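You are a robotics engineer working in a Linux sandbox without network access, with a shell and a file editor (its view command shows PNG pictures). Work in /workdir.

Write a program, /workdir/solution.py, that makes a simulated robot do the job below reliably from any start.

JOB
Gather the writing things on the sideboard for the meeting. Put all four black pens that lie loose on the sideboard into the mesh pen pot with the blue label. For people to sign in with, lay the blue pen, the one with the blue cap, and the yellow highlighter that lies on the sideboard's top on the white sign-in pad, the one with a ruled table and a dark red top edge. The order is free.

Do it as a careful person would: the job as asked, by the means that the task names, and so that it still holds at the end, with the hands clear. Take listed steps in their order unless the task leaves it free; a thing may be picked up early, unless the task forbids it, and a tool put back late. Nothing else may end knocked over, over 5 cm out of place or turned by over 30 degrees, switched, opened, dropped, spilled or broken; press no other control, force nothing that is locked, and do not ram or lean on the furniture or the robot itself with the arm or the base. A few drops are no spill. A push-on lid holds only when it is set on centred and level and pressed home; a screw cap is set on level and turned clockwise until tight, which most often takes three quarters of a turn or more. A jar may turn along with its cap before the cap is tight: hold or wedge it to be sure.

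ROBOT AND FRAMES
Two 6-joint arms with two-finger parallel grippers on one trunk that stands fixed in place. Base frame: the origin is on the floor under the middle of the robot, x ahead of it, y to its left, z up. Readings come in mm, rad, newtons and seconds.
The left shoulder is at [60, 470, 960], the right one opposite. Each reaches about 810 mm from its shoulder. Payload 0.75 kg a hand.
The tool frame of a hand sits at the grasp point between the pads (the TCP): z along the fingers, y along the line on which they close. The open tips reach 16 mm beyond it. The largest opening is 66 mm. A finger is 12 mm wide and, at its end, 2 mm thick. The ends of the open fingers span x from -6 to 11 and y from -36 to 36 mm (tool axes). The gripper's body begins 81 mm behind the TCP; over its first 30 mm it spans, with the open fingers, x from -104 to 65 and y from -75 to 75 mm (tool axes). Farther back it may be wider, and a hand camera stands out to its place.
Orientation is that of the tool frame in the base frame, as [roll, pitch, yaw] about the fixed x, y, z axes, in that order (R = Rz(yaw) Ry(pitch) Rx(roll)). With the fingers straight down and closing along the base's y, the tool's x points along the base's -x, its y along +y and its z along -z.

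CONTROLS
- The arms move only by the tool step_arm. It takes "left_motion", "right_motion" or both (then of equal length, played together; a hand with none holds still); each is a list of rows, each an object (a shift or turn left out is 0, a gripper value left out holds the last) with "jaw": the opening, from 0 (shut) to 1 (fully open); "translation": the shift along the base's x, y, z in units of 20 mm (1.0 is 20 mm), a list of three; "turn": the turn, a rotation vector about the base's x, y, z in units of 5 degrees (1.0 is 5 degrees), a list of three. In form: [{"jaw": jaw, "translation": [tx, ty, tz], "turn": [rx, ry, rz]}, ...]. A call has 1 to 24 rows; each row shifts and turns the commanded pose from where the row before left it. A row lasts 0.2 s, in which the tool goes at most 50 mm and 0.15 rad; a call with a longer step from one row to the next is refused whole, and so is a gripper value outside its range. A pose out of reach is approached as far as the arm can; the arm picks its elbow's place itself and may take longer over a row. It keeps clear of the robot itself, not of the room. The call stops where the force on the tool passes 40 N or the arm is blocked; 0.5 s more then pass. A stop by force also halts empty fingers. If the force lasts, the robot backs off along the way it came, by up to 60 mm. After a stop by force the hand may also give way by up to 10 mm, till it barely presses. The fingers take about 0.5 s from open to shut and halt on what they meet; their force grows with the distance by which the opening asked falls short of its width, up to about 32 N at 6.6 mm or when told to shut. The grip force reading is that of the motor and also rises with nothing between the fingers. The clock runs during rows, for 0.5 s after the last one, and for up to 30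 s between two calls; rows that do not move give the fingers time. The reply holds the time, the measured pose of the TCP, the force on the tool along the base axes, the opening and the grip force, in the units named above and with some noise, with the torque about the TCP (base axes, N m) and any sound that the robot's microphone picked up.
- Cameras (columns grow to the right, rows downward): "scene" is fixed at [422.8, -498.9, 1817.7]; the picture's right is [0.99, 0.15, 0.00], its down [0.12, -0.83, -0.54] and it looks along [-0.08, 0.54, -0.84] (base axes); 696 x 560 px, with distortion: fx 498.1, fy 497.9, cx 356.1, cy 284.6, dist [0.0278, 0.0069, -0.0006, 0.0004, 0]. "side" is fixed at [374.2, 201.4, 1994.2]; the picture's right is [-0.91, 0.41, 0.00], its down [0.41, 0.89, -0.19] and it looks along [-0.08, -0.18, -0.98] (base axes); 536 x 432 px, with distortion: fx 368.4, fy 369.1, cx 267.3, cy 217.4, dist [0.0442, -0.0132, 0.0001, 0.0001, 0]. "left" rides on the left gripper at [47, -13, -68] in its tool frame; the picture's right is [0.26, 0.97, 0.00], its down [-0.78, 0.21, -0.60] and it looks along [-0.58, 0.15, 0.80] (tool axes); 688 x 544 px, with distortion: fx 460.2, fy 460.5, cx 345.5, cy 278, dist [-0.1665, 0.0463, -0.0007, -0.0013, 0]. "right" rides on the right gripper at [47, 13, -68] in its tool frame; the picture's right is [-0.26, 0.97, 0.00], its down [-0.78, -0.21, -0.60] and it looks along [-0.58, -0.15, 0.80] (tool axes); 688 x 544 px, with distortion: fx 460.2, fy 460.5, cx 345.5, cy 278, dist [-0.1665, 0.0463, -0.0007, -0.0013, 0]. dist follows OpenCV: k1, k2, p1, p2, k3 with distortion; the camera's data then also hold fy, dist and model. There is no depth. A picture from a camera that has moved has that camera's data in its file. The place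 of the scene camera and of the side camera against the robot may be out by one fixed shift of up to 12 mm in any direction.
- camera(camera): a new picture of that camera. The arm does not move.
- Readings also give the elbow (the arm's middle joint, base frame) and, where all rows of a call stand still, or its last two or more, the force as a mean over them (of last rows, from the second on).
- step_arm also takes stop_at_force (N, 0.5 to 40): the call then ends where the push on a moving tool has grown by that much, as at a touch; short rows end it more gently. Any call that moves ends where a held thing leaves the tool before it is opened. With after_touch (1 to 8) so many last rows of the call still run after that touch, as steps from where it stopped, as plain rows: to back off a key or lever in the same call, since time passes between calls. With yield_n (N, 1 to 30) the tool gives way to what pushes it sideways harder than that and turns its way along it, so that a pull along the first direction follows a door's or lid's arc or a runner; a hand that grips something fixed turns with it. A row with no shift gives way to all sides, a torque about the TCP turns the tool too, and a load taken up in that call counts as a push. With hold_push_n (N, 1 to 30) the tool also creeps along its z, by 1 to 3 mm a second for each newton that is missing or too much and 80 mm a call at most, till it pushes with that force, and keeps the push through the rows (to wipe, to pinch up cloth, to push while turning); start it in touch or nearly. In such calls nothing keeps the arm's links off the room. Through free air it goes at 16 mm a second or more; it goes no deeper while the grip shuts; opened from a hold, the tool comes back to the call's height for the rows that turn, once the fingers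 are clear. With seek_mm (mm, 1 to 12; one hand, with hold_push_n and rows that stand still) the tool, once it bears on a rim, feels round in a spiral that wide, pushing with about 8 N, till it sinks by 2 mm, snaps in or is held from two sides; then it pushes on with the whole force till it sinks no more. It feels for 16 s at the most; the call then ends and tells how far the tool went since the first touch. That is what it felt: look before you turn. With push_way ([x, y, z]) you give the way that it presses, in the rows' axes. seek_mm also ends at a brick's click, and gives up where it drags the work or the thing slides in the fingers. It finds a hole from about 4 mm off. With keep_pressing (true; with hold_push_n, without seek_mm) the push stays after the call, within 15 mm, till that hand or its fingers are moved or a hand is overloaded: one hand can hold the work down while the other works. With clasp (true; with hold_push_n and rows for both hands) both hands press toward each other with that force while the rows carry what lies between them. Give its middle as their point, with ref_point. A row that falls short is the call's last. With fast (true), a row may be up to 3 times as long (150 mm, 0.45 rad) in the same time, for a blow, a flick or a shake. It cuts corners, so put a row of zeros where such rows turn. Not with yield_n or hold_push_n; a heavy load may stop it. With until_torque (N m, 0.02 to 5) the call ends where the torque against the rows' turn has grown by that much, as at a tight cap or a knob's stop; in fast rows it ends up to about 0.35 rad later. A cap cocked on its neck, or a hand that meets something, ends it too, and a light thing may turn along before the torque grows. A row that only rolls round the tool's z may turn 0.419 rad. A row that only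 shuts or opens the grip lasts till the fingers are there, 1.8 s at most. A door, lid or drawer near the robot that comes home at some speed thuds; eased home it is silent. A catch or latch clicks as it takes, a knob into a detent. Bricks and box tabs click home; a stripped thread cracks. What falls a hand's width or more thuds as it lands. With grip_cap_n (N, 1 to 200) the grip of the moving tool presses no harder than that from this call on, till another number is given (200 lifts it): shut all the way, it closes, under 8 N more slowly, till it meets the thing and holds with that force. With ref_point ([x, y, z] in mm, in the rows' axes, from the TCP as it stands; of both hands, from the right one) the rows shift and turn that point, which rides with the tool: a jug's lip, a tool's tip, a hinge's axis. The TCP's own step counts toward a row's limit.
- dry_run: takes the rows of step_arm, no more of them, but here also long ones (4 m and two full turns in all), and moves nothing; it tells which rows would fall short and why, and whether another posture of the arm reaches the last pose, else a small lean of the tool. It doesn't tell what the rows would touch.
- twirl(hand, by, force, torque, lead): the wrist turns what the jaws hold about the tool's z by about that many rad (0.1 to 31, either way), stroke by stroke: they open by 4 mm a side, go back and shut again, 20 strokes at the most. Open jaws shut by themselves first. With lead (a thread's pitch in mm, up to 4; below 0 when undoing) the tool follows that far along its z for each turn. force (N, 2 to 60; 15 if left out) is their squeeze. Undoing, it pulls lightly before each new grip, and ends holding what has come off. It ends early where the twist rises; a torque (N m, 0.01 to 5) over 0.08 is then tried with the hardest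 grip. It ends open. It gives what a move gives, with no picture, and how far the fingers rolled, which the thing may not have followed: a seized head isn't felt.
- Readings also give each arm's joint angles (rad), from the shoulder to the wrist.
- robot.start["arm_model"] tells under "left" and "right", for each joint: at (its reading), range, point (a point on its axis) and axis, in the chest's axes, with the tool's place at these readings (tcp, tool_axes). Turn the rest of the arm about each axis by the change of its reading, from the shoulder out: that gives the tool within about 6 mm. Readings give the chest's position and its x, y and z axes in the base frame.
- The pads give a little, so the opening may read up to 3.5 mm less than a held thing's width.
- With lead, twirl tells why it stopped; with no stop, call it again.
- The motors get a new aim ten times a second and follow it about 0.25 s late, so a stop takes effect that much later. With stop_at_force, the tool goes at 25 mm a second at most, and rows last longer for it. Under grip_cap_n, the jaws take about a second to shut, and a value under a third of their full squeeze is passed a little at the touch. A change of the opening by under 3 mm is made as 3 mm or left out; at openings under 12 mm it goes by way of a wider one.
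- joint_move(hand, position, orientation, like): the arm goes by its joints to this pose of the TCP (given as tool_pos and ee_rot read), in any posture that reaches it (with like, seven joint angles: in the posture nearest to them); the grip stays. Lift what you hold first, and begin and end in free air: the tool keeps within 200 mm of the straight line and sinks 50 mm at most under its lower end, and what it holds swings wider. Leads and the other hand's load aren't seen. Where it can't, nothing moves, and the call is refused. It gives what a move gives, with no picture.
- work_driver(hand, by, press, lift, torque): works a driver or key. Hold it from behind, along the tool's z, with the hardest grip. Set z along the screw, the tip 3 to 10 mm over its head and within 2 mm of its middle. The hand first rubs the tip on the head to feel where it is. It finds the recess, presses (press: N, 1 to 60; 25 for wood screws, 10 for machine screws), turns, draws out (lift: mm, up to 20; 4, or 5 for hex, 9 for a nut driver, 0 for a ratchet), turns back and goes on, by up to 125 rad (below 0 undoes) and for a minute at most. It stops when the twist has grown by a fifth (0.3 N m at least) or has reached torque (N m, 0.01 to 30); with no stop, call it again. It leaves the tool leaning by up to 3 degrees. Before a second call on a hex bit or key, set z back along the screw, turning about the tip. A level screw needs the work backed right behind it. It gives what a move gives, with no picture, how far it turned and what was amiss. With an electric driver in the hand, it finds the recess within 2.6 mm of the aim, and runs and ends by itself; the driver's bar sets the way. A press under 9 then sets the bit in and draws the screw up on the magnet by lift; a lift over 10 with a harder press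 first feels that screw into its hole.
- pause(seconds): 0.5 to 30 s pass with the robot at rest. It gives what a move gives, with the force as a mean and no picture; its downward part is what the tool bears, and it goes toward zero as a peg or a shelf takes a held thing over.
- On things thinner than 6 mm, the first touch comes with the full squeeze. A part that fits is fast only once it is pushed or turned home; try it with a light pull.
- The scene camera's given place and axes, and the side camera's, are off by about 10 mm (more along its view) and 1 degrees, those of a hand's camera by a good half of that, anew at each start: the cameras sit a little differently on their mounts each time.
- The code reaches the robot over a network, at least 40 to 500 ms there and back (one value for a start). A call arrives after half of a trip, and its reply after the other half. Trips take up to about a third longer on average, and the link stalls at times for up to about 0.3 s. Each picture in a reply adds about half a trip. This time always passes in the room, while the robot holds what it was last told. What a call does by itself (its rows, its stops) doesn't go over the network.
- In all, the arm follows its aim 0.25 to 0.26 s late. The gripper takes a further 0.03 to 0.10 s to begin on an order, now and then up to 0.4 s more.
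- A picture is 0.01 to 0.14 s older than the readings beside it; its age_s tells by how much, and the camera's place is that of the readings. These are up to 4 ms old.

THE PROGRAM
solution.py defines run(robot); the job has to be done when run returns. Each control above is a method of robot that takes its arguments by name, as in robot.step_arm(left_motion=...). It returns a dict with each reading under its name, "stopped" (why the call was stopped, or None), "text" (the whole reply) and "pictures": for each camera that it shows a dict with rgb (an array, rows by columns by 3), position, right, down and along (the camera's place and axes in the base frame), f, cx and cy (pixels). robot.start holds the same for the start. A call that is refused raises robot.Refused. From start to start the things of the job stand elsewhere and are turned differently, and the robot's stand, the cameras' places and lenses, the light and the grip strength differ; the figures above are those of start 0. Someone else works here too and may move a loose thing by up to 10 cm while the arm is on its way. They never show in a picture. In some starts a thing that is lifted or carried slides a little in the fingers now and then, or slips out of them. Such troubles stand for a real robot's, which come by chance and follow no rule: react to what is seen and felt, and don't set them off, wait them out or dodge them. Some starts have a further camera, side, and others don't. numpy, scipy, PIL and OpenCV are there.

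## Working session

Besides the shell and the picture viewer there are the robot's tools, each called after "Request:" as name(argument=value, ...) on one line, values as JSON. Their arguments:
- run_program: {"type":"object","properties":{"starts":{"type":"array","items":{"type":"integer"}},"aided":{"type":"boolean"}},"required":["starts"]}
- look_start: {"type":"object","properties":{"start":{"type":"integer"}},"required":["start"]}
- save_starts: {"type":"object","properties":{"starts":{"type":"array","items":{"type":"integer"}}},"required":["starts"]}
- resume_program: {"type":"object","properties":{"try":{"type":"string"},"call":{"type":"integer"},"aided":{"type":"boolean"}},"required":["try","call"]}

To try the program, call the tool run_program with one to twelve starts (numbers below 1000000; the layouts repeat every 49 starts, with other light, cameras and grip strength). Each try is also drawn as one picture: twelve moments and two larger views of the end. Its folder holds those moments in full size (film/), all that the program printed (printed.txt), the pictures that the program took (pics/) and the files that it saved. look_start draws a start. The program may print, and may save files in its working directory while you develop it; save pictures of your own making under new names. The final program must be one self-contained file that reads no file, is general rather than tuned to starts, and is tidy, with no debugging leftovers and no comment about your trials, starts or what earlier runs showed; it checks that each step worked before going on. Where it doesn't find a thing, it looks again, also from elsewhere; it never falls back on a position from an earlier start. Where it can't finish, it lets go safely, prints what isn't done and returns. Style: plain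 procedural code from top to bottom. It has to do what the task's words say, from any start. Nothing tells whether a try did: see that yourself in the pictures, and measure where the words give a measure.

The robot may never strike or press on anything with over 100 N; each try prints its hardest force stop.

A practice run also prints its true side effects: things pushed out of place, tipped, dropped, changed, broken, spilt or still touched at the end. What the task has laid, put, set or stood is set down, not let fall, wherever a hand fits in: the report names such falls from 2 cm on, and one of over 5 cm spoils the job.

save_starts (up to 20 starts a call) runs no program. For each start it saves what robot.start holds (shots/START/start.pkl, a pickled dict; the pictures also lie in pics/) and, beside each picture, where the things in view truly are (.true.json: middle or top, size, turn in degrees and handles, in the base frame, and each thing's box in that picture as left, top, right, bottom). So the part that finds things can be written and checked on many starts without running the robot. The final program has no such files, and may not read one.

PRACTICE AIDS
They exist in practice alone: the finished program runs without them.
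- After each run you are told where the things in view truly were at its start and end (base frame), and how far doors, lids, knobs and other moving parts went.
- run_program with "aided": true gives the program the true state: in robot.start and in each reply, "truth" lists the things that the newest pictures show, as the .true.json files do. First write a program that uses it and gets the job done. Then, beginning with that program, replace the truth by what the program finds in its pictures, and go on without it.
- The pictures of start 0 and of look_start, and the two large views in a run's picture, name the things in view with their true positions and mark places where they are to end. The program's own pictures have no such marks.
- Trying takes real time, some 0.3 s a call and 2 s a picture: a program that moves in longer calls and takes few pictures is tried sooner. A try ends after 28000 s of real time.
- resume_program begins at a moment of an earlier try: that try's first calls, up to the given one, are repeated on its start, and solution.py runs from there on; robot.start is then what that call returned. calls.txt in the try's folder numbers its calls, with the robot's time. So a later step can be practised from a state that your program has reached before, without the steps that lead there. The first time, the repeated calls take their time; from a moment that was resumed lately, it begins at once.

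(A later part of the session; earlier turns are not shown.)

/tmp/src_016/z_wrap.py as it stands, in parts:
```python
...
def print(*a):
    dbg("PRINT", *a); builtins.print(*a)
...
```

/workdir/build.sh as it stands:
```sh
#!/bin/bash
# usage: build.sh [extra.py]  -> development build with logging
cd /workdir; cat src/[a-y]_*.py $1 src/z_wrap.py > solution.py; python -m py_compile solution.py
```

```bash
cd /workdir; cat > t68.py <<'E'
import re,glob,numpy as np,collections
rows=[]
for f in sorted(glob.glob('runs/01[1-9]*/out.txt')+glob.glob('runs/02*/out.txt')):
    plan=None; last=None; lines=open(f).read().split('\n'); fake=False
    for i,l in enumerate(lines):
        m=re.search(r"PLAN \('(\w+)', '(.....).*, (\d+), array\((.*)\)\)",l)
        if m: plan=(m[2],int(m[3]),m[4].replace(' ','')); fake=False
        if 'FAULT move' in l: fake=True
        m=re.search(r"move \w+ .* err \[(.*?)\] dq .* F \[(.*?)\] open (.*)",l)
        if m: last=(np.array(m[1].split(),float),np.array(m[2].split(),float),float(m[3]))
        m=re.search(r"jaw \w+ (\S+) (\S+) (\S+)",l)
        if m and float(m[1])==0:
            lost=any('left the tool' in x or "isn't in the fingers" in x for x in lines[i:i+5])
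            rows.append((plan[0],plan[1] if not fake else -1,plan[2],float(m[2]),float(m[3]),last[0][2],last[1][2],round(last[2]-pre,1),lost,f[5:-8]))
        elif m: pre=float(m[2])
by=collections.defaultdict(list)
for r in rows: by[r[:2]].append(r)
for k in sorted(by):
    o=np.array([r[3] for r in by[k]]); z=np.array([r[5] for r in by[k]])
    print(k,len(o),'open',np.percentile(o,[0,10,50,90,100]).round(1),'zerr',np.percentile(z,[0,50,100]).round(1))
for r in rows:
    if r[0]=='black' and (r[1] in(70,52,-1) or r[8]): print(r)
E
python t68.py | sed 's/np.float64//g'
```

```text
('black', -1) 12 open [7.9 8.  8.4 9.1 9.7] zerr [-0.8  1.6  4.5]
('black', 17) 15 open [8.2 8.2 8.4 8.6 8.7] zerr [-0.5  1.9  3.4]
('black', 24) 92 open [0.  8.4 8.5 8.7 8.8] zerr [-0.1  1.5  9.1]
('black', 30) 2 open [8.4 8.4 8.4 8.5 8.5] zerr [0.5 1.3 2.1]
('black', 70) 19 open [7.9 8.4 8.4 8.6 8.7] zerr [-0.4  1.3  3.5]
('black', 86) 10 open [9.1 9.2 9.2 9.4 9.4] zerr [-0.6  1.2  3. ]
('black', 98) 4 open [9.1 9.2 9.4 9.4 9.4] zerr [0.7 1.9 2.3]
('black', 108) 14 open [ 0.   9.2  9.9 10.1 10.2] zerr [-0.2  1.1  8.6]
('blue ', 70) 26 open [8.2 8.4 8.4 8.6 8.6] zerr [0.9 2.6 6.7]
('highl', 49) 4 open [14.3 14.3 14.4 14.6 14.7] zerr [0.3 1.5 2.7]
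('highl', 62) 25 open [14.1 14.2 14.4 14.7 14.8] zerr [-0.1  1.3 12.9]
('black', 70, '[0.,-8.,-13.]', 8.4, 22.5, (3.5), (15.0), -1.7, False, '011_start34')
('black', 70, '[180.,15.,0.]', 8.4, 22.4, (2.8), (15.0), 0.0, False, '011_start34')
('black', 70, '[180.,8.,7.]', 8.6, 22.0, (2.8), (15.0), -0.4, False, '011_start34')
('black', 108, '[180.,-15.,0.]', 0.0, 16.3, (8.6), (7.0), 0.0, True, '011_start38')
('black', 70, '[0.,0.,-7.]', 8.3, 31.4, (2.5), (6.0), 0.0, False, '011_start9')
('black', 70, '[0.,0.,-7.]', 8.4, 21.1, (1.0), (7.0), 0.0, False, '012_start1019')
('black', 70, '[0.,0.,-13.]', 8.5, 32.6, (0.5), (4.0), 0.0, False, '012_start103')
('black', 70, '[180.,0.,7.]', 8.5, 33.1, (0.6), (10.0), 0.0, False, '012_start103')
('black', 70, '[0.,0.,-7.]', 8.5, 27.3, (-0.4), (7.0), 0.0, False, '012_start37')
('black', 70, '[0.,8.,-7.]', 8.4, 33.1, (1.9), (8.0), -0.2, False, '012_start59')
('black', 70, '[0.,8.,-7.]', 8.4, 32.6, (1.3), (7.0), 0.0, False, '013_start51')
('black', 70, '[0.,8.,-7.]', 8.4, 33.1, (2.2), (8.0), -0.2, False, '013_start52')
('black', 70, '[180.,0.,7.]', 8.4, 33.3, (1.1), (6.0), 0.0, False, '013_start54')
('black', 70, '[0.,8.,-7.]', 8.4, 33.0, (-0.4), (11.0), -0.3, False, '013_start60')
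('black', 70, '[0.,0.,-13.]', 8.6, 22.4, (1.1), (6.0), 0.0, False, '013_start62')
('black', 70, '[0.,0.,-7.]', 8.4, 32.8, (0.2), (6.0), 0.0, False, '013_start63')
('black', -1, '[0.,8.,-7.]', 8.0, 21.5, (4.5), (10.0), -0.5, False, '014_start2')
('black', 70, '[0.,0.,0.]', 8.7, 20.5, (0.5), (6.0), 0.0, False, '014_start2')
('black', -1, '[0.,8.,-7.]', 8.4, 27.9, (3.0), (10.0), -0.6, True, '014_start3')
('black', 70, '[0.,8.,-7.]', 8.4, 28.3, (2.4), (10.0), 0.0, False, '014_start3')
('black', 24, '[0.,35.,0.]', 8.7, 27.9, (1.8), (8.0), 0.0, True, '014_start3')
('black', -1, '[180.,0.,7.]', 8.3, 33.1, (1.0), (8.0), 0.0, False, '014_start5')
('black', 70, '[0.,0.,-7.]', 8.4, 30.5, (1.7), (8.0), -0.1, False, '014_start8')
('black', -1, '[0.,22.,-7.]', 8.4, 31.6, (1.5), (13.0), -0.3, False, '014_start8')
('black', -1, '[0.,8.,-7.]', 8.4, 32.6, (0.2), (9.0), -0.3, False, '016_start10')
('black', -1, '[0.,35.,0.]', 8.4, 33.4, (0.0), (9.0), 0.2, False, '016_start10')
('black', -1, '[0.,35.,-7.]', 8.5, 30.0, (-0.8), (9.0), 0.0, False, '016_start19')
('black', -1, '[0.,35.,0.]', 8.2, 29.9, (4.5), (13.0), -1.0, False, '016_start19')
('black', 24, '[0.,35.,0.]', 0.0, 23.2, (9.1), (14.0), -0.3, True, '016_start19')
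('black', -1, '[0.,8.,-7.]', 7.9, 25.1, (3.1), (13.0), -1.1, True, '016_start21')
('black', 70, '[0.,8.,-30.]', 7.9, 25.5, (3.2), (12.0), -0.7, False, '016_start21')
('black', -1, '[0.,35.,0.]', 9.7, 25.2, (0.1), (10.0), -0.3, False, '016_start21')
('black', -1, '[0.,8.,-7.]', 9.1, 28.9, (2.3), (16.0), -0.8, False, '016_start25')
('black', -1, '[180.,-8.,7.]', 9.1, 29.2, (1.7), (9.0), 0.0, False, '016_start25')
```

```bash
cd /workdir; n=$(grep -n "jaw right 0 0.0" runs/016_start19/out.txt | cut -d: -f1); sed -n "$((n-32)),$((n+22))p" runs/016_start19/out.txt | grep -v "pots" | cut -c1-250
```

```text
[155 t264]    move right [-138.6 -208.3   35.1] err [-0.8 -0.5 -0.4] dq [ 1 -3  7 -6 -4  3] F [2 1 6] open 8.2
[156 t264]       TRUE gel pen [ -95 -210    9] y96 t92
[156 t265]    move right [-138.6 -208.3   26.1] err [ 0.6 -0.3 -0.8] dq [ 0  5 -3 -1  3  5] F [0 4 7] open 8.2
[157 t265]       TRUE gel pen [ -95 -209    5] y97 t90
[157 t266]    move right [-138.6 -208.3   17.6] err [ 0.9 -0.2  2.4] dq [-1 -4 -3  1  3 -9] F [ 0  2 11] open 8.2
[158 t267]    jaw right 17.4 16.9 0.0
[159 t269]    move right [-137.8 -208.    64. ] err [ 0.  1. -1.] dq [  0   0   4  -2 -10   4] F [  1  -2 -10] open 17.2
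[160 t271]    move right [-137.8 -207.   158.6] err [-0.3  0.8  0.2] dq [ 0 -1 -1  4 -2  1] F [ 1  0 -9] open 17.2
[161 t274]    move right [-340.8 -388.9  300. ] err [ 0.7 -0.4 -0.1] dq [ 8  1  0 -9 -2 -4] F [ 2  2 -9] open 66.0
[162 t278]    move left [-223.1  135.4  262.7] err [-0.1  1.4 -0.2] dq [ 2 -6 10 -2 -5  6] F [-11  13 -10] open 66.0
[163 t282]    move right [-192.8  -92.4   70. ] err [-0.8  0.  -3.5] dq [2 8 0 0 3 6] F [0 0 6] open 66.0
[164 t282]   notice right black 0.58 [ -42.3 -112.5    4.7] 0|black 0.57 [ -59.6 -182.8    4.7] -2|black 0.25 [ -66.4 -171.3    4.7] -3 known 5
[165 t285]    move right [-158.8  -95.8  154.2] err [ 0.9 -1.1 -0.6] dq [ 1 -4  8 -9 -8 -7] F [-18 -12 -10] open 66.0
[166 t285]   notice right black 0.87 [ -61.7 -178.3    4.7] 0|black 0.87 [ -43.3 -111.9    4.7] 0 known 4
[166 t285] PRINT Trying again, as the black pen isn't where it was.
[167 t290]    move left [-340.8  551.1  300. ] err [ 0.9 -0.3 -0.4] dq [ 4  3  0 -6  0  3] F [ 9 -2 10] open 66.0
[168 t291]    move right [-139.1 -146.   174. ] err [0.7 1.2 1.6] dq [  2  10 -20  -2  14   6] F [18 12  9] open 66.0
[169 t291]   notice right black 0.98 [ -42.6 -112.     4.7] 0|black 0.97 [ -60.9 -178.5    4.7] 0|black 0.86 [ -94.4 -208.7    4.7] 7 known 5
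[169 t291] PLAN ('right', 'black 0.98 [ -42.6 -112.     4.7] 0', 'pot', 'black 0.98 [ -98.6 -313.3   85.3] 165', 0.78, 24, array([ 0., 35.,  0.]))
[170 t297]    move left [-223.1  135.4  262.7] err [1.1 0.7 0.1] dq [ 2 -1  2  1 -3 -4] F [-10  12  -9] open 66.0
[171 t299]    move right [-133.8 -100.4   70. ] err [ 1.3 -0.5  1.1] dq [-4  1 -5  4  3 -4] F [14 12  2] open 66.0
[172 t299]   notice right black 0.86 [ -41.8 -111.5    4.7] 0 known 5
[174 t302]    jaw right 15.100000000000001 15.0 0.0
[175 t303]    move right [ -89.1 -113.6   46.5] err [ 0.8 -0.6 -0.7] dq [ -5   3  -4  12   2 -14] F [2 3 7] open 15.0
[176 t304]    move right [ -89.1 -113.6   37.5] err [-0.3 -0.4  0.2] dq [ -2   0  -3  12   5 -11] F [2 3 7] open 15.0
[177 t306]    move right [ -89.1 -113.6   29.5] err [-0.4 -0.2 -0.6] dq [ 0 -1  3  0 -3  4] F [2 1 6] open 15.0
[178 t307]    move right [ -89.1 -113.6   15. ] err [1.  1.5 9.1] dq [  2 -16  -2  -6  -1   1] F [ 0  1 14] open 14.7
[179 t308]    jaw right 0 0.0 23.2
[180 t308]       TRUE sign-in pad [1 3 4] y-90 t0
[180 t309]    jaw right 20 19.6 0.1
[181 t311]    move right [ -87.  -113.4   64.1] err [ 0.2  0.1 -1.5] dq [ 0  3  0  0 -2  1] F [-1 -1 -9] open 19.9
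[181 t311] PRINT Trying again, as the black pen isn't in the fingers.
[182 t315]    move left [-340.8  551.1  300. ] err [-1.3 -1.3  1.4] dq [-2 -5 -2 -5  2 -1] F [ 9 -1 10] open 66.0
[183 t317]    move right [-139.1 -146.   174. ] err [ 1.4 -1.2 -2.5] dq [-3  3  4 -1 -4 -7] F [-18 -10 -11] open 66.0
[184 t317]   notice right black 0.96 [ -60.9 -178.5    4.7] 0|black 0.96 [ -42.2 -111.6    4.7] 0|black 0.86 [ -94.5 -208.5    4.7] 8 known 5
[184 t317] PLAN ('right', 'black 0.96 [ -42.2 -111.6    4.7] 0', 'pot', 'black 0.96 [ -98.6 -313.3   85.3] 165', 0.74, 24, array([ 0., 25.,  0.]))
[185 t323]    move left [-223.1  135.4  262.7] err [-2.  -0.5  0.1] dq [ -7  -3   2  10  -1 -10] F [-10  12  -9] open 66.0
[186 t325]    move right [-133.5 -100.3   70. ] err [ 0.2 -1.1 -0.1] dq [-4 -1  0  5  2 -8] F [14 12  3] open 66.0
[187 t325]   notice right black 0.90 [ -41.7 -111.5    4.7] 0 known 5
[189 t327]    jaw right 15.100000000000001 15.4 0.1
[190 t328]    move right [ -86.  -113.7   47. ] err [-0.9 -0.6 -2. ] dq [ 2  0  6 -6 -3 11] F [-12 -10   0] open 15.4
[191 t330]    move right [ -86.  -113.7   38. ] err [-0.9 -0.3 -0.5] dq [ 1 -1  4 -2  0  1] F [4 3 7] open 15.4
[192 t331]    move right [ -86.  -113.7   30. ] err [-1.1 -0.2 -0.3] dq [ 2 -2  4 -3  0  1] F [2 2 7] open 15.4
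[193 t332]    move right [ -86.  -113.7   14. ] err [ 0.3 -0.5  4.9] dq [ 1 -9  0 -7  4  2] F [ 2  2 12] open 15.1
[194 t333]    jaw right 0 8.5 30.1
[195 t333]       TRUE gel pen [ -43 -114   30] y89 t90
[195 t335]    move right [ -85.7 -114.5   41.5] err [-0.9  0.1  0.9] dq [ 0 -1 -3  7  7 -5] F [ 3  1 -7] open 8.5
```

```bash
cd /workdir; ./build.sh
```

```text
(no output)
```

Request:
run_program(starts=[102,108,86,87,65,50,83,78,70,101,80,111], aided=true)

```text
start 102: the program ran to its end; ended at 519 s after 261 calls; force stops 0; side effects: none; picture: runs/017_start102/film.png
truly, at the start (base frame, mm): gel pen middle [580.0, -326.0, 905.0], turned 88.0 degrees; blue-labelled pen pot middle [504.0, -427.0, 949.0], turned -59.0 degrees; gel pen middle [569.0, -311.0, 905.0], turned 90.0 degrees; gel pen middle [549.0, -287.0, 905.0], turned 90.0 degrees; gel pen middle [563.0, -275.0, 905.0], turned 91.0 degrees; gel pen middle [497.0, -3.0, 905.0], turned -90.0 degrees; sign-in pad middle [610.0, -121.0, 904.0], turned -90.0 degrees; highlighter middle [491.0, 297.0, 908.0], turned -90.0 degrees; highlighter cap middle [443.0, 297.0, 909.0], turned -90.0 degrees; start key middle [612.0, 501.0, 919.0], slid to -0.0 (shut 0.0, open 2.0); second key middle [612.0, 520.0, 919.0], slid to -0.0 (shut 0.0, open 2.0); minute key middle [612.0, 538.0, 919.0], slid to -0.0 (shut 0.0, open 2.0); digital timer middle [620.0, 520.0, 909.0], turned -90.0 degrees; left drawer middle [543.0, 484.0, 788.0], slid to 36.0 (shut 0.0, open 230.0)
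truly, at the end (base frame, mm): gel pen middle [534.0, -411.0, 973.0], turned 60.0 degrees; blue-labelled pen pot middle [515.0, -426.0, 949.0], turned -62.0 degrees; gel pen middle [533.0, -438.0, 973.0], turned 53.0 degrees; gel pen middle [522.0, -425.0, 973.0], turned -165.0 degrees; gel pen middle [532.0, -421.0, 972.0], turned -122.0 degrees; gel pen middle [613.0, -171.0, 913.0], turned -90.0 degrees; sign-in pad middle [611.0, -121.0, 904.0], turned -90.0 degrees; highlighter middle [604.0, -133.0, 916.0], turned 90.0 degrees; pen cap middle [489.0, -419.0, 920.0], turned -165.0 degrees; pen cap middle [498.0, -410.0, 921.0], turned -122.0 degrees; pen cap middle [504.0, -401.0, 920.0], turned 60.0 degrees; pen cap middle [526.0, -406.0, 920.0], turned 53.0 degrees
truly, parts that move: start key slides from 0 (shut) to 2 (open) mm: -0 at the start, -0 to -0 on the way, -0 at the end; second key slides from 0 (shut) to 2 (open) mm: -0 at the start, -0 to -0 on the way, -0 at the end; minute key slides from 0 (shut) to 2 (open) mm: -0 at the start, -0 to -0 on the way, -0 at the end; left drawer slides from 0 (shut) to 230 (open) mm: 36 at the start, 36 to 36 on the way, 36 at the end; middle drawer slides from 0 (shut) to 230 (open) mm: 0 at the start, 0 to 0 on the way, 0 at the end
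Trying again, as the right arm was stopped in row 7 (right hand): the held thing left the tool; the commanded pose is now the measured one.
The job is done.

start 108: the simulator could not run this start; take another

start 86: the program ran to its end; ended at 580 s after 291 calls; force stops 0; side effects: none; picture: runs/017_start86/film.png
truly, at the start (base frame, mm): gel pen middle [530.0, -276.0, 905.0], turned 88.0 degrees; blue-labelled pen pot middle [457.0, -348.0, 949.0], turned 12.0 degrees; gel pen middle [519.0, -261.0, 905.0], turned 90.0 degrees; gel pen middle [499.0, -237.0, 905.0], turned 90.0 degrees; gel pen middle [513.0, -225.0, 905.0], turned 91.0 degrees; gel pen middle [447.0, 47.0, 905.0], turned -90.0 degrees; sign-in pad middle [560.0, -71.0, 904.0], turned -90.0 degrees; highlighter middle [441.0, 347.0, 908.0], turned -90.0 degrees; highlighter cap middle [393.0, 347.0, 909.0], turned -90.0 degrees; start key middle [562.0, 551.0, 919.0], slid to -0.0 (shut 0.0, open 2.0); second key middle [562.0, 570.0, 919.0], slid to -0.0 (shut 0.0, open 2.0); minute key middle [562.0, 589.0, 919.0], slid to -0.0 (shut 0.0, open 2.0); digital timer middle [570.0, 570.0, 909.0], turned -90.0 degrees; pen cap middle [384.0, 47.0, 906.0], turned -90.0 degrees; pen cap middle [561.0, -237.0, 906.0], turned 90.0 degrees; pen cap middle [575.0, -224.0, 906.0], turned 91.0 degrees
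truly, at the end (base frame, mm): gel pen middle [483.0, -349.0, 1001.0], turned -64.0 degrees; blue-labelled pen pot middle [457.0, -348.0, 949.0], turned 12.0 degrees; gel pen middle [473.0, -335.0, 972.0], turned -94.0 degrees; gel pen middle [471.0, -364.0, 972.0], turned -16.0 degrees; gel pen middle [470.0, -354.0, 970.0], turned -121.0 degrees; gel pen middle [564.0, -131.0, 913.0], turned -90.0 degrees; sign-in pad middle [560.0, -71.0, 904.0], turned -90.0 degrees; highlighter middle [512.0, -52.0, 916.0], turned -135.0 degrees; pen cap middle [445.0, -347.0, 951.0], turned -64.0 degrees; pen cap middle [437.0, -367.0, 920.0], turned -16.0 degrees; pen cap middle [432.0, -353.0, 920.0], turned -121.0 degrees; pen cap middle [438.0, -328.0, 921.0], turned -94.0 degrees; printed paper slip middle [467.0, -558.0, 881.0], its own corners [[450.0, -533.0, 880.0], [450.0, -583.0, 880.0], [484.0, -583.0, 880.0], [484.0, -533.0, 880.0]], 100% lying open; guest sign middle [627.0, -401.0, 1029.0], turned -90.0 degrees; chair sign middle [627.0, -401.0, 1014.0], turned -90.0 degrees; observer sign middle [627.0, -401.0, 998.0], turned -90.0 degrees
truly, parts that move: start key slides from 0 (shut) to 2 (open) mm: -0 at the start, -0 to -0 on the way, -0 at the end; second key slides from 0 (shut) to 2 (open) mm: -0 at the start, -0 to -0 on the way, -0 at the end; minute key slides from 0 (shut) to 2 (open) mm: -0 at the start, -0 to -0 on the way, -0 at the end; left drawer slides from 0 (shut) to 230 (open) mm: 36 at the start, 36 to 36 on the way, 36 at the end; middle drawer slides from 0 (shut) to 230 (open) mm: 0 at the start, 0 to 0 on the way, 0 at the end
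Trying again, as the right arm was stopped in row 5 (right hand): the held thing left the tool; the commanded pose is now the measured one.
The job is done.

start 87: the simulator could not run this start; take another

start 65: the simulator could not run this start; take another

start 50: the simulator could not run this start; take another

start 83: the program ran to its end; ended at 526 s after 256 calls; force stops 0; side effects: none; picture: runs/017_start83/film.png
truly, at the start (base frame, mm): gel pen middle [480.0, -326.0, 905.0], turned 88.0 degrees; blue-labelled pen pot middle [410.0, -400.0, 949.0], turned 8.0 degrees; gel pen middle [469.0, -311.0, 905.0], turned 90.0 degrees; gel pen middle [449.0, -287.0, 905.0], turned 90.0 degrees; gel pen middle [463.0, -275.0, 905.0], turned 91.0 degrees; gel pen middle [397.0, -3.0, 905.0], turned -90.0 degrees; sign-in pad middle [510.0, -121.0, 904.0], turned -90.0 degrees; highlighter middle [391.0, 297.0, 908.0], turned -90.0 degrees; highlighter cap middle [343.0, 297.0, 909.0], turned -90.0 degrees; start key middle [512.0, 501.0, 919.0], slid to -0.0 (shut 0.0, open 2.0); second key middle [512.0, 520.0, 919.0], slid to -0.0 (shut 0.0, open 2.0); minute key middle [512.0, 539.0, 919.0], slid to -0.0 (shut 0.0, open 2.0); pen cap middle [511.0, -287.0, 906.0], turned 90.0 degrees; pen cap middle [614.0, -250.0, 1015.0], turned -92.0 degrees; guest sign middle [577.0, -451.0, 1029.0], turned -90.0 degrees; digital timer middle [520.0, 520.0, 909.0], turned -90.0 degrees
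truly, at the end (base frame, mm): gel pen middle [433.0, -384.0, 971.0], turned 143.0 degrees; blue-labelled pen pot middle [422.0, -401.0, 949.0], turned 5.0 degrees; gel pen middle [442.0, -399.0, 973.0], turned 111.0 degrees; gel pen middle [440.0, -419.0, 977.0], turned 8.0 degrees; gel pen middle [436.0, -408.0, 977.0], turned -125.0 degrees; gel pen middle [491.0, -169.0, 913.0], turned -104.0 degrees; sign-in pad middle [512.0, -115.0, 904.0], turned -91.0 degrees; highlighter middle [484.0, -113.0, 916.0], turned -134.0 degrees; pen cap middle [398.0, -388.0, 920.0], turned 143.0 degrees; pen cap middle [408.0, -400.0, 921.0], turned -125.0 degrees; pen cap middle [413.0, -414.0, 921.0], turned 8.0 degrees; pen cap middle [415.0, -380.0, 920.0], turned 111.0 degrees; guest sign middle [577.0, -451.0, 1029.0], turned -90.0 degrees; chair sign middle [577.0, -451.0, 1014.0], turned -90.0 degrees; observer sign middle [577.0, -451.0, 998.0], turned -90.0 degrees; start key middle [512.0, 501.0, 919.0], slid to -0.0 (shut 0.0, open 2.0)
truly, parts that move: start key slides from 0 (shut) to 2 (open) mm: -0 at the start, -0 to -0 on the way, -0 at the end; second key slides from 0 (shut) to 2 (open) mm: -0 at the start, -0 to -0 on the way, -0 at the end; minute key slides from 0 (shut) to 2 (open) mm: -0 at the start, -0 to -0 on the way, -0 at the end; middle drawer slides from 0 (shut) to 230 (open) mm: 0 at the start, 0 to 0 on the way, 0 at the end
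Trying again, as the blue pen isn't in the fingers.
The job is done.

start 78: the simulator could not run this start; take another

start 70: the program ran to its end; ended at 464 s after 205 calls; force stops 0; side effects: none; picture: runs/017_start70/film.png
truly, at the start (base frame, mm): gel pen middle [480.0, -226.0, 905.0], turned 88.0 degrees; blue-labelled pen pot middle [403.0, -342.0, 949.0], turned -117.0 degrees; gel pen middle [469.0, -211.0, 905.0], turned 90.0 degrees; gel pen middle [449.0, -187.0, 905.0], turned 90.0 degrees; gel pen middle [463.0, -175.0, 905.0], turned 91.0 degrees; gel pen middle [397.0, 97.0, 905.0], turned -90.0 degrees; sign-in pad middle [510.0, -21.0, 904.0], turned -90.0 degrees; highlighter middle [391.0, 397.0, 908.0], turned -90.0 degrees; highlighter cap middle [343.0, 397.0, 909.0], turned -90.0 degrees; start key middle [512.0, 601.0, 919.0], slid to -0.0 (shut 0.0, open 2.0); second key middle [512.0, 620.0, 919.0], slid to -0.0 (shut 0.0, open 2.0); minute key middle [512.0, 639.0, 919.0], slid to -0.0 (shut 0.0, open 2.0); digital timer middle [520.0, 620.0, 909.0], turned -90.0 degrees; pen cap middle [334.0, 97.0, 906.0], turned -90.0 degrees; pen cap middle [511.0, -187.0, 906.0], turned 90.0 degrees; pen cap middle [525.0, -174.0, 906.0], turned 91.0 degrees
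truly, at the end (base frame, mm): gel pen middle [420.0, -343.0, 971.0], turned -74.0 degrees; blue-labelled pen pot middle [403.0, -342.0, 949.0], turned -117.0 degrees; gel pen middle [412.0, -349.0, 974.0], turned 179.0 degrees; gel pen middle [415.0, -360.0, 974.0], turned -138.0 degrees; gel pen middle [404.0, -364.0, 972.0], turned -140.0 degrees; gel pen middle [488.0, -51.0, 913.0], turned -120.0 degrees; sign-in pad middle [510.0, -22.0, 904.0], turned -90.0 degrees; highlighter middle [512.0, -11.0, 916.0], turned -120.0 degrees; pen cap middle [376.0, -342.0, 921.0], turned -140.0 degrees; pen cap middle [388.0, -342.0, 921.0], turned -138.0 degrees; pen cap middle [387.0, -329.0, 921.0], turned 179.0 degrees; printed paper slip middle [417.0, -508.0, 881.0], its own corners [[400.0, -483.0, 880.0], [400.0, -533.0, 880.0], [434.0, -533.0, 880.0], [434.0, -483.0, 880.0]], 100% lying open; pen cap middle [394.0, -317.0, 920.0], turned -74.0 degrees; big pump bottle middle [557.0, -602.0, 1160.0], turned -90.0 degrees; guest sign middle [577.0, -351.0, 1029.0], turned -90.0 degrees; water pump middle [557.0, -575.0, 1447.0], slid to -0.0 (shut 0.0, open 28.0)
truly, parts that move: start key slides from 0 (shut) to 2 (open) mm: -0 at the start, -0 to -0 on the way, -0 at the end; second key slides from 0 (shut) to 2 (open) mm: -0 at the start, -0 to -0 on the way, -0 at the end; minute key slides from 0 (shut) to 2 (open) mm: -0 at the start, -0 to -0 on the way, -0 at the end; water pump slides from 0 (shut) to 28 (open) mm: -0 at the start, -0 to -0 on the way, -0 at the end; left drawer slides from 0 (shut) to 230 (open) mm: 36 at the start, 36 to 36 on the way, 36 at the end; middle drawer slides from 0 (shut) to 230 (open) mm: 0 at the start, 0 to 0 on the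 way, 0 at the end
The job is done.

start 101: the program ran to its end; ended at 419 s after 205 calls; force stops 0; side effects: none; picture: runs/017_start101/film.png
truly, at the start (base frame, mm): gel pen middle [530.0, -276.0, 905.0], turned 88.0 degrees; blue-labelled pen pot middle [454.0, -394.0, 949.0], turned 93.0 degrees; gel pen middle [519.0, -261.0, 905.0], turned 90.0 degrees; gel pen middle [499.0, -237.0, 905.0], turned 90.0 degrees; gel pen middle [513.0, -225.0, 905.0], turned 91.0 degrees; gel pen middle [447.0, 47.0, 905.0], turned -90.0 degrees; sign-in pad middle [560.0, -71.0, 904.0], turned -90.0 degrees; highlighter middle [441.0, 347.0, 908.0], turned -90.0 degrees; highlighter cap middle [393.0, 347.0, 909.0], turned -90.0 degrees; guest sign middle [627.0, -401.0, 1029.0], turned -90.0 degrees; chair sign middle [627.0, -401.0, 1014.0], turned -90.0 degrees; start key middle [562.0, 551.0, 919.0], slid to -0.0 (shut 0.0, open 2.0); second key middle [562.0, 570.0, 919.0], slid to -0.0 (shut 0.0, open 2.0); observer sign middle [627.0, -401.0, 998.0], turned -90.0 degrees; minute key middle [562.0, 589.0, 919.0], slid to -0.0 (shut 0.0, open 2.0); pen cap middle [561.0, -237.0, 906.0], turned 90.0 degrees
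truly, at the end (base frame, mm): gel pen middle [476.0, -398.0, 971.0], turned 29.0 degrees; blue-labelled pen pot middle [458.0, -396.0, 949.0], turned 93.0 degrees; gel pen middle [466.0, -401.0, 974.0], turned -176.0 degrees; gel pen middle [466.0, -421.0, 976.0], turned -129.0 degrees; gel pen middle [460.0, -409.0, 974.0], turned -110.0 degrees; gel pen middle [565.0, -130.0, 913.0], turned -90.0 degrees; sign-in pad middle [561.0, -69.0, 904.0], turned -90.0 degrees; highlighter middle [515.0, -51.0, 916.0], turned -135.0 degrees; pen cap middle [432.0, -390.0, 921.0], turned -110.0 degrees; pen cap middle [443.0, -402.0, 921.0], turned -129.0 degrees; pen cap middle [440.0, -381.0, 921.0], turned -176.0 degrees; pen cap middle [452.0, -372.0, 920.0], turned 29.0 degrees; printed paper slip middle [467.0, -558.0, 881.0], its own corners [[450.0, -533.0, 880.0], [450.0, -583.0, 880.0], [484.0, -583.0, 880.0], [484.0, -533.0, 880.0]], 100% lying open; guest sign middle [627.0, -401.0, 1029.0], turned -90.0 degrees
truly, parts that move: start key slides from 0 (shut) to 2 (open) mm: -0 at the start, -0 to -0 on the way, -0 at the end; second key slides from 0 (shut) to 2 (open) mm: -0 at the start, -0 to -0 on the way, -0 at the end; minute key slides from 0 (shut) to 2 (open) mm: -0 at the start, -0 to -0 on the way, -0 at the end; left drawer slides from 0 (shut) to 230 (open) mm: 36 at the start, 36 to 36 on the way, 36 at the end; middle drawer slides from 0 (shut) to 230 (open) mm: 0 at the start, 0 to 0 on the way, 0 at the end
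The job is done.

start 80: the program ran to its end; ended at 568 s after 243 calls; force stops 0; side effects: none; picture: runs/017_start80/film.png
truly, at the start (base frame, mm): gel pen middle [530.0, -276.0, 905.0], turned 88.0 degrees; blue-labelled pen pot middle [459.0, -365.0, 949.0], turned -104.0 degrees; gel pen middle [519.0, -261.0, 905.0], turned 90.0 degrees; gel pen middle [499.0, -237.0, 905.0], turned 90.0 degrees; gel pen middle [513.0, -225.0, 905.0], turned 91.0 degrees; gel pen middle [447.0, 47.0, 905.0], turned -90.0 degrees; sign-in pad middle [560.0, -71.0, 904.0], turned -90.0 degrees; highlighter middle [441.0, 347.0, 908.0], turned -90.0 degrees; highlighter cap middle [393.0, 347.0, 909.0], turned -90.0 degrees; start key middle [562.0, 551.0, 919.0], slid to -0.0 (shut 0.0, open 2.0); second key middle [562.0, 570.0, 919.0], slid to -0.0 (shut 0.0, open 2.0); minute key middle [562.0, 589.0, 919.0], slid to -0.0 (shut 0.0, open 2.0); digital timer middle [570.0, 570.0, 909.0], turned -90.0 degrees; pen cap middle [561.0, -237.0, 906.0], turned 90.0 degrees; pen cap middle [384.0, 47.0, 906.0], turned -90.0 degrees; pen cap middle [575.0, -224.0, 906.0], turned 91.0 degrees
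truly, at the end (base frame, mm): gel pen middle [435.0, -358.0, 974.0], turned -14.0 degrees; blue-labelled pen pot middle [459.0, -365.0, 949.0], turned -104.0 degrees; gel pen middle [483.0, -374.0, 977.0], turned -70.0 degrees; gel pen middle [465.0, -361.0, 975.0], turned -120.0 degrees; gel pen middle [472.0, -364.0, 970.0], turned -83.0 degrees; gel pen middle [565.0, -107.0, 913.0], turned -90.0 degrees; sign-in pad middle [561.0, -71.0, 904.0], turned -90.0 degrees; highlighter middle [513.0, -37.0, 916.0], turned -120.0 degrees; pen cap middle [436.0, -376.0, 921.0], turned -83.0 degrees; pen cap middle [434.0, -355.0, 921.0], turned -120.0 degrees; pen cap middle [461.0, -358.0, 921.0], turned -70.0 degrees; pen cap middle [459.0, -338.0, 920.0], turned -14.0 degrees; printed paper slip middle [467.0, -558.0, 881.0], its own corners [[450.0, -533.0, 880.0], [450.0, -583.0, 880.0], [484.0, -583.0, 880.0], [484.0, -533.0, 880.0]], 100% lying open; guest sign middle [627.0, -401.0, 1029.0], turned -90.0 degrees; chair sign middle [627.0, -401.0, 1014.0], turned -90.0 degrees
truly, parts that move: start key slides from 0 (shut) to 2 (open) mm: -0 at the start, -0 to -0 on the way, -0 at the end; second key slides from 0 (shut) to 2 (open) mm: -0 at the start, -0 to -0 on the way, -0 at the end; minute key slides from 0 (shut) to 2 (open) mm: -0 at the start, -0 to -0 on the way, -0 at the end; left drawer slides from 0 (shut) to 230 (open) mm: 36 at the start, 36 to 36 on the way, 36 at the end; middle drawer slides from 0 (shut) to 230 (open) mm: 0 at the start, 0 to 0 on the way, 0 at the end
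Trying again, as the right arm was stopped in row 7 (right hand): the held thing left the tool; the commanded pose is now the measured one.
The job is done.

start 111: the program ran to its end; ended at 449 s after 226 calls; force stops 0; side effects: none; picture: runs/017_start111/film.png
truly, at the start (base frame, mm): gel pen middle [530.0, -276.0, 905.0], turned 88.0 degrees; blue-labelled pen pot middle [463.0, -375.0, 949.0], turned 169.0 degrees; gel pen middle [519.0, -261.0, 905.0], turned 90.0 degrees; gel pen middle [499.0, -237.0, 905.0], turned 90.0 degrees; gel pen middle [513.0, -225.0, 905.0], turned 91.0 degrees; gel pen middle [447.0, 47.0, 905.0], turned -90.0 degrees; sign-in pad middle [560.0, -71.0, 904.0], turned -90.0 degrees; highlighter middle [441.0, 347.0, 908.0], turned -90.0 degrees; highlighter cap middle [393.0, 347.0, 909.0], turned -90.0 degrees; guest sign middle [627.0, -401.0, 1029.0], turned -90.0 degrees; start key middle [562.0, 551.0, 919.0], slid to -0.0 (shut 0.0, open 2.0); second key middle [562.0, 570.0, 919.0], slid to -0.0 (shut 0.0, open 2.0); chair sign middle [627.0, -401.0, 1014.0], turned -90.0 degrees; pen cap middle [561.0, -237.0, 906.0], turned 90.0 degrees; minute key middle [562.0, 588.0, 919.0], slid to -0.0 (shut 0.0, open 2.0); observer sign middle [627.0, -401.0, 998.0], turned -90.0 degrees
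truly, at the end (base frame, mm): gel pen middle [472.0, -395.0, 972.0], turned -100.0 degrees; blue-labelled pen pot middle [463.0, -375.0, 949.0], turned 169.0 degrees; gel pen middle [483.0, -370.0, 971.0], turned 83.0 degrees; gel pen middle [472.0, -374.0, 973.0], turned -93.0 degrees; gel pen middle [471.0, -385.0, 972.0], turned -48.0 degrees; gel pen middle [566.0, -107.0, 913.0], turned -90.0 degrees; sign-in pad middle [561.0, -70.0, 904.0], turned -90.0 degrees; highlighter middle [511.0, -38.0, 916.0], turned -120.0 degrees; pen cap middle [438.0, -386.0, 921.0], turned -100.0 degrees; pen cap middle [437.0, -376.0, 920.0], turned -48.0 degrees; pen cap middle [439.0, -364.0, 921.0], turned -93.0 degrees; pen cap middle [453.0, -351.0, 920.0], turned 83.0 degrees; printed paper slip middle [467.0, -558.0, 881.0], its own corners [[450.0, -533.0, 880.0], [450.0, -583.0, 880.0], [484.0, -583.0, 880.0], [484.0, -533.0, 880.0]], 100% lying open; guest sign middle [627.0, -401.0, 1029.0], turned -90.0 degrees; chair sign middle [627.0, -401.0, 1014.0], turned -90.0 degrees
truly, parts that move: start key slides from 0 (shut) to 2 (open) mm: -0 at the start, -0 to -0 on the way, -0 at the end; second key slides from 0 (shut) to 2 (open) mm: -0 at the start, -0 to -0 on the way, -0 at the end; minute key slides from 0 (shut) to 2 (open) mm: -0 at the start, -0 to -0 on the way, -0 at the end; left drawer slides from 0 (shut) to 230 (open) mm: 36 at the start, 36 to 36 on the way, 36 at the end; middle drawer slides from 0 (shut) to 230 (open) mm: 0 at the start, 0 to 0 on the way, 0 at the end
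The job is done.
```

```bash
cd /workdir; ls -la runs | grep 017; for s in 108 87 65 50 78; do echo == $s; ls -la runs/017_start$s 2>&1 | head; tail -3 runs/017_start$s/out.txt 2>&1| cut -c1-200; done; df -h /workdir /tmp | cat; free -m
```

```text
drwxr-xr-x  4 agent agent 4096 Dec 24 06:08 017_start101
drwxr-xr-x  4 agent agent 4096 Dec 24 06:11 017_start102
drwxr-xr-x  4 agent agent 4096 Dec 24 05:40 017_start108
drwxr-xr-x  4 agent agent 4096 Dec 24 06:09 017_start111
drwxr-xr-x  4 agent agent 4096 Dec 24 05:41 017_start50
drwxr-xr-x  4 agent agent 4096 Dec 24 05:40 017_start65
drwxr-xr-x  4 agent agent 4096 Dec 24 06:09 017_start70
drwxr-xr-x  4 agent agent 4096 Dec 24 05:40 017_start78
drwxr-xr-x  4 agent agent 4096 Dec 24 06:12 017_start80
drwxr-xr-x  4 agent agent 4096 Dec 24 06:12 017_start83
drwxr-xr-x  4 agent agent 4096 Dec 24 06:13 017_start86
drwxr-xr-x  4 agent agent 4096 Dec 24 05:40 017_start87
== 108
total 96
drwxr-xr-x  4 agent agent  4096 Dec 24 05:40 .
drwxr-xr-x 58 agent agent  4096 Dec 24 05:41 ..
drwxr-xr-x  2 agent agent  4096 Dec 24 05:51 .link
-rw-r--r--  1 agent agent  4774 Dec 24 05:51 out.txt
drwxr-xr-x  2 agent agent  4096 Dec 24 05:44 pics
-rw-r--r--  1 agent agent     0 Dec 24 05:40 printed.txt
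-rw-r--r--  1 agent agent 72630 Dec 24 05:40 solution.py
[46 t90]    pots right 0.72 [(array([-104., -324.]), False), (array([ 144., -148.]), True)]
[46 t90]   notice right blue  1.04 [-111.8  117.7    4.7] 180 known 2
[47 t94]    move right [-139.3 -145.6  173.5] err [1.  0.1 0.5] dq [ 0  1 -3 -3 -2 -3] F [21 11  8] open 66.0
== 87
total 96
drwxr-xr-x  4 agent agent  4096 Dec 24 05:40 .
drwxr-xr-x 58 agent agent  4096 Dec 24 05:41 ..
drwxr-xr-x  2 agent agent  4096 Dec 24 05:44 .link
-rw-r--r--  1 agent agent  4456 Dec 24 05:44 out.txt
drwxr-xr-x  2 agent agent  4096 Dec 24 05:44 pics
-rw-r--r--  1 agent agent     0 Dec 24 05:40 printed.txt
-rw-r--r--  1 agent agent 72630 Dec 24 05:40 solution.py
[43 t95]   notice left blue  1.06 [-112.3  120.7    4.7] 180 known 2
[44 t102]    move left [-338.   499.9  299.9] err [ 1.5 -0.2 -0.7] dq [-2  3  1  0 -4 -3] F [10 -3 11] open 65.9
[45 t106]    move right [-138.9  -53.1  175.1] err [ 0.5 -0.   0.6] dq [ -1   7 -15   1   9   4] F [-18 -19 -10] open 65.9
== 65
total 96
drwxr-xr-x  4 agent agent  4096 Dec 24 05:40 .
drwxr-xr-x 58 agent agent  4096 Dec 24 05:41 ..
drwxr-xr-x  2 agent agent  4096 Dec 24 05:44 .link
-rw-r--r--  1 agent agent  7159 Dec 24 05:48 out.txt
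drwxr-xr-x  2 agent agent  4096 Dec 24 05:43 pics
-rw-r--r--  1 agent agent     0 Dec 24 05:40 printed.txt
-rw-r--r--  1 agent agent 72630 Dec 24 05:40 solution.py
[62 t116]    move right [-27.6 -82.5  52.9] err [ 0.5  0.3 -0.3] dq [ 0  2 -2 -1  0  1] F [18 13  3] open 8.4
[63 t116]       TRUE gel pen [-34 -84  31] y90 t90
[63 t118]    move right [-27.6 -82.5  41.9] err [-1.  -0.9 -1.3] dq [ 0 -3  9 -1 -4  3] F [4 2 5] open 8.4
== 50
total 92
drwxr-xr-x  4 agent agent  4096 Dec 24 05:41 .
drwxr-xr-x 58 agent agent  4096 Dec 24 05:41 ..
drwxr-xr-x  2 agent agent  4096 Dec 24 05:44 .link
-rw-r--r--  1 agent agent  3496 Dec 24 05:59 out.txt
drwxr-xr-x  2 agent agent  4096 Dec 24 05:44 pics
-rw-r--r--  1 agent agent     0 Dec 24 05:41 printed.txt
-rw-r--r--  1 agent agent 72630 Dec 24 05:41 solution.py
[35 t64] POTS [array([ -96., -288.]), array([ 144., -148.])]
[36 t70]    move left [-137.3  387.5  174.8] err [ 0.9 -2.2 -2.9] dq [-6  6  1  2 -6  0] F [ 3 -2  6] open 65.9
[37 t70]    pots left 0.72 [(array([ -96., -288.]), False), (array([ 144., -148.]), False)]
== 78
total 96
drwxr-xr-x  4 agent agent  4096 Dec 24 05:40 .
drwxr-xr-x 58 agent agent  4096 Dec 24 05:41 ..
drwxr-xr-x  2 agent agent  4096 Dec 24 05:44 .link
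-rw-r--r--  1 agent agent  6970 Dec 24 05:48 out.txt
drwxr-xr-x  2 agent agent  4096 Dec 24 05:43 pics
-rw-r--r--  1 agent agent     0 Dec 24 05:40 printed.txt
-rw-r--r--  1 agent agent 72630 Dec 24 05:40 solution.py
[61 t122]    move right [-71.6 -82.5  56.6] err [-0.   0.3  1. ] dq [ 0 -4  3  2 -4 -1] F [-22 -20  -7] open 9.2
[62 t122]       TRUE gel pen [-93 -83  42] y89 t90
[62 t123]    move right [-71.6 -82.5  52.9] err [-0.4  0.4  0.6] dq [ 1 -5  7  2 -6 -1] F [6 4 6] open 9.2
Filesystem      Size  Used Avail Use% Mounted on
/dev/vda        252G  6.7G   75G   9% /
/dev/vda        252G  6.7G   75G   9% /
               total        used        free      shared  buff/cache   available
Mem:            3984         333        3253          13         626        3651
Swap:              0           0           0
```

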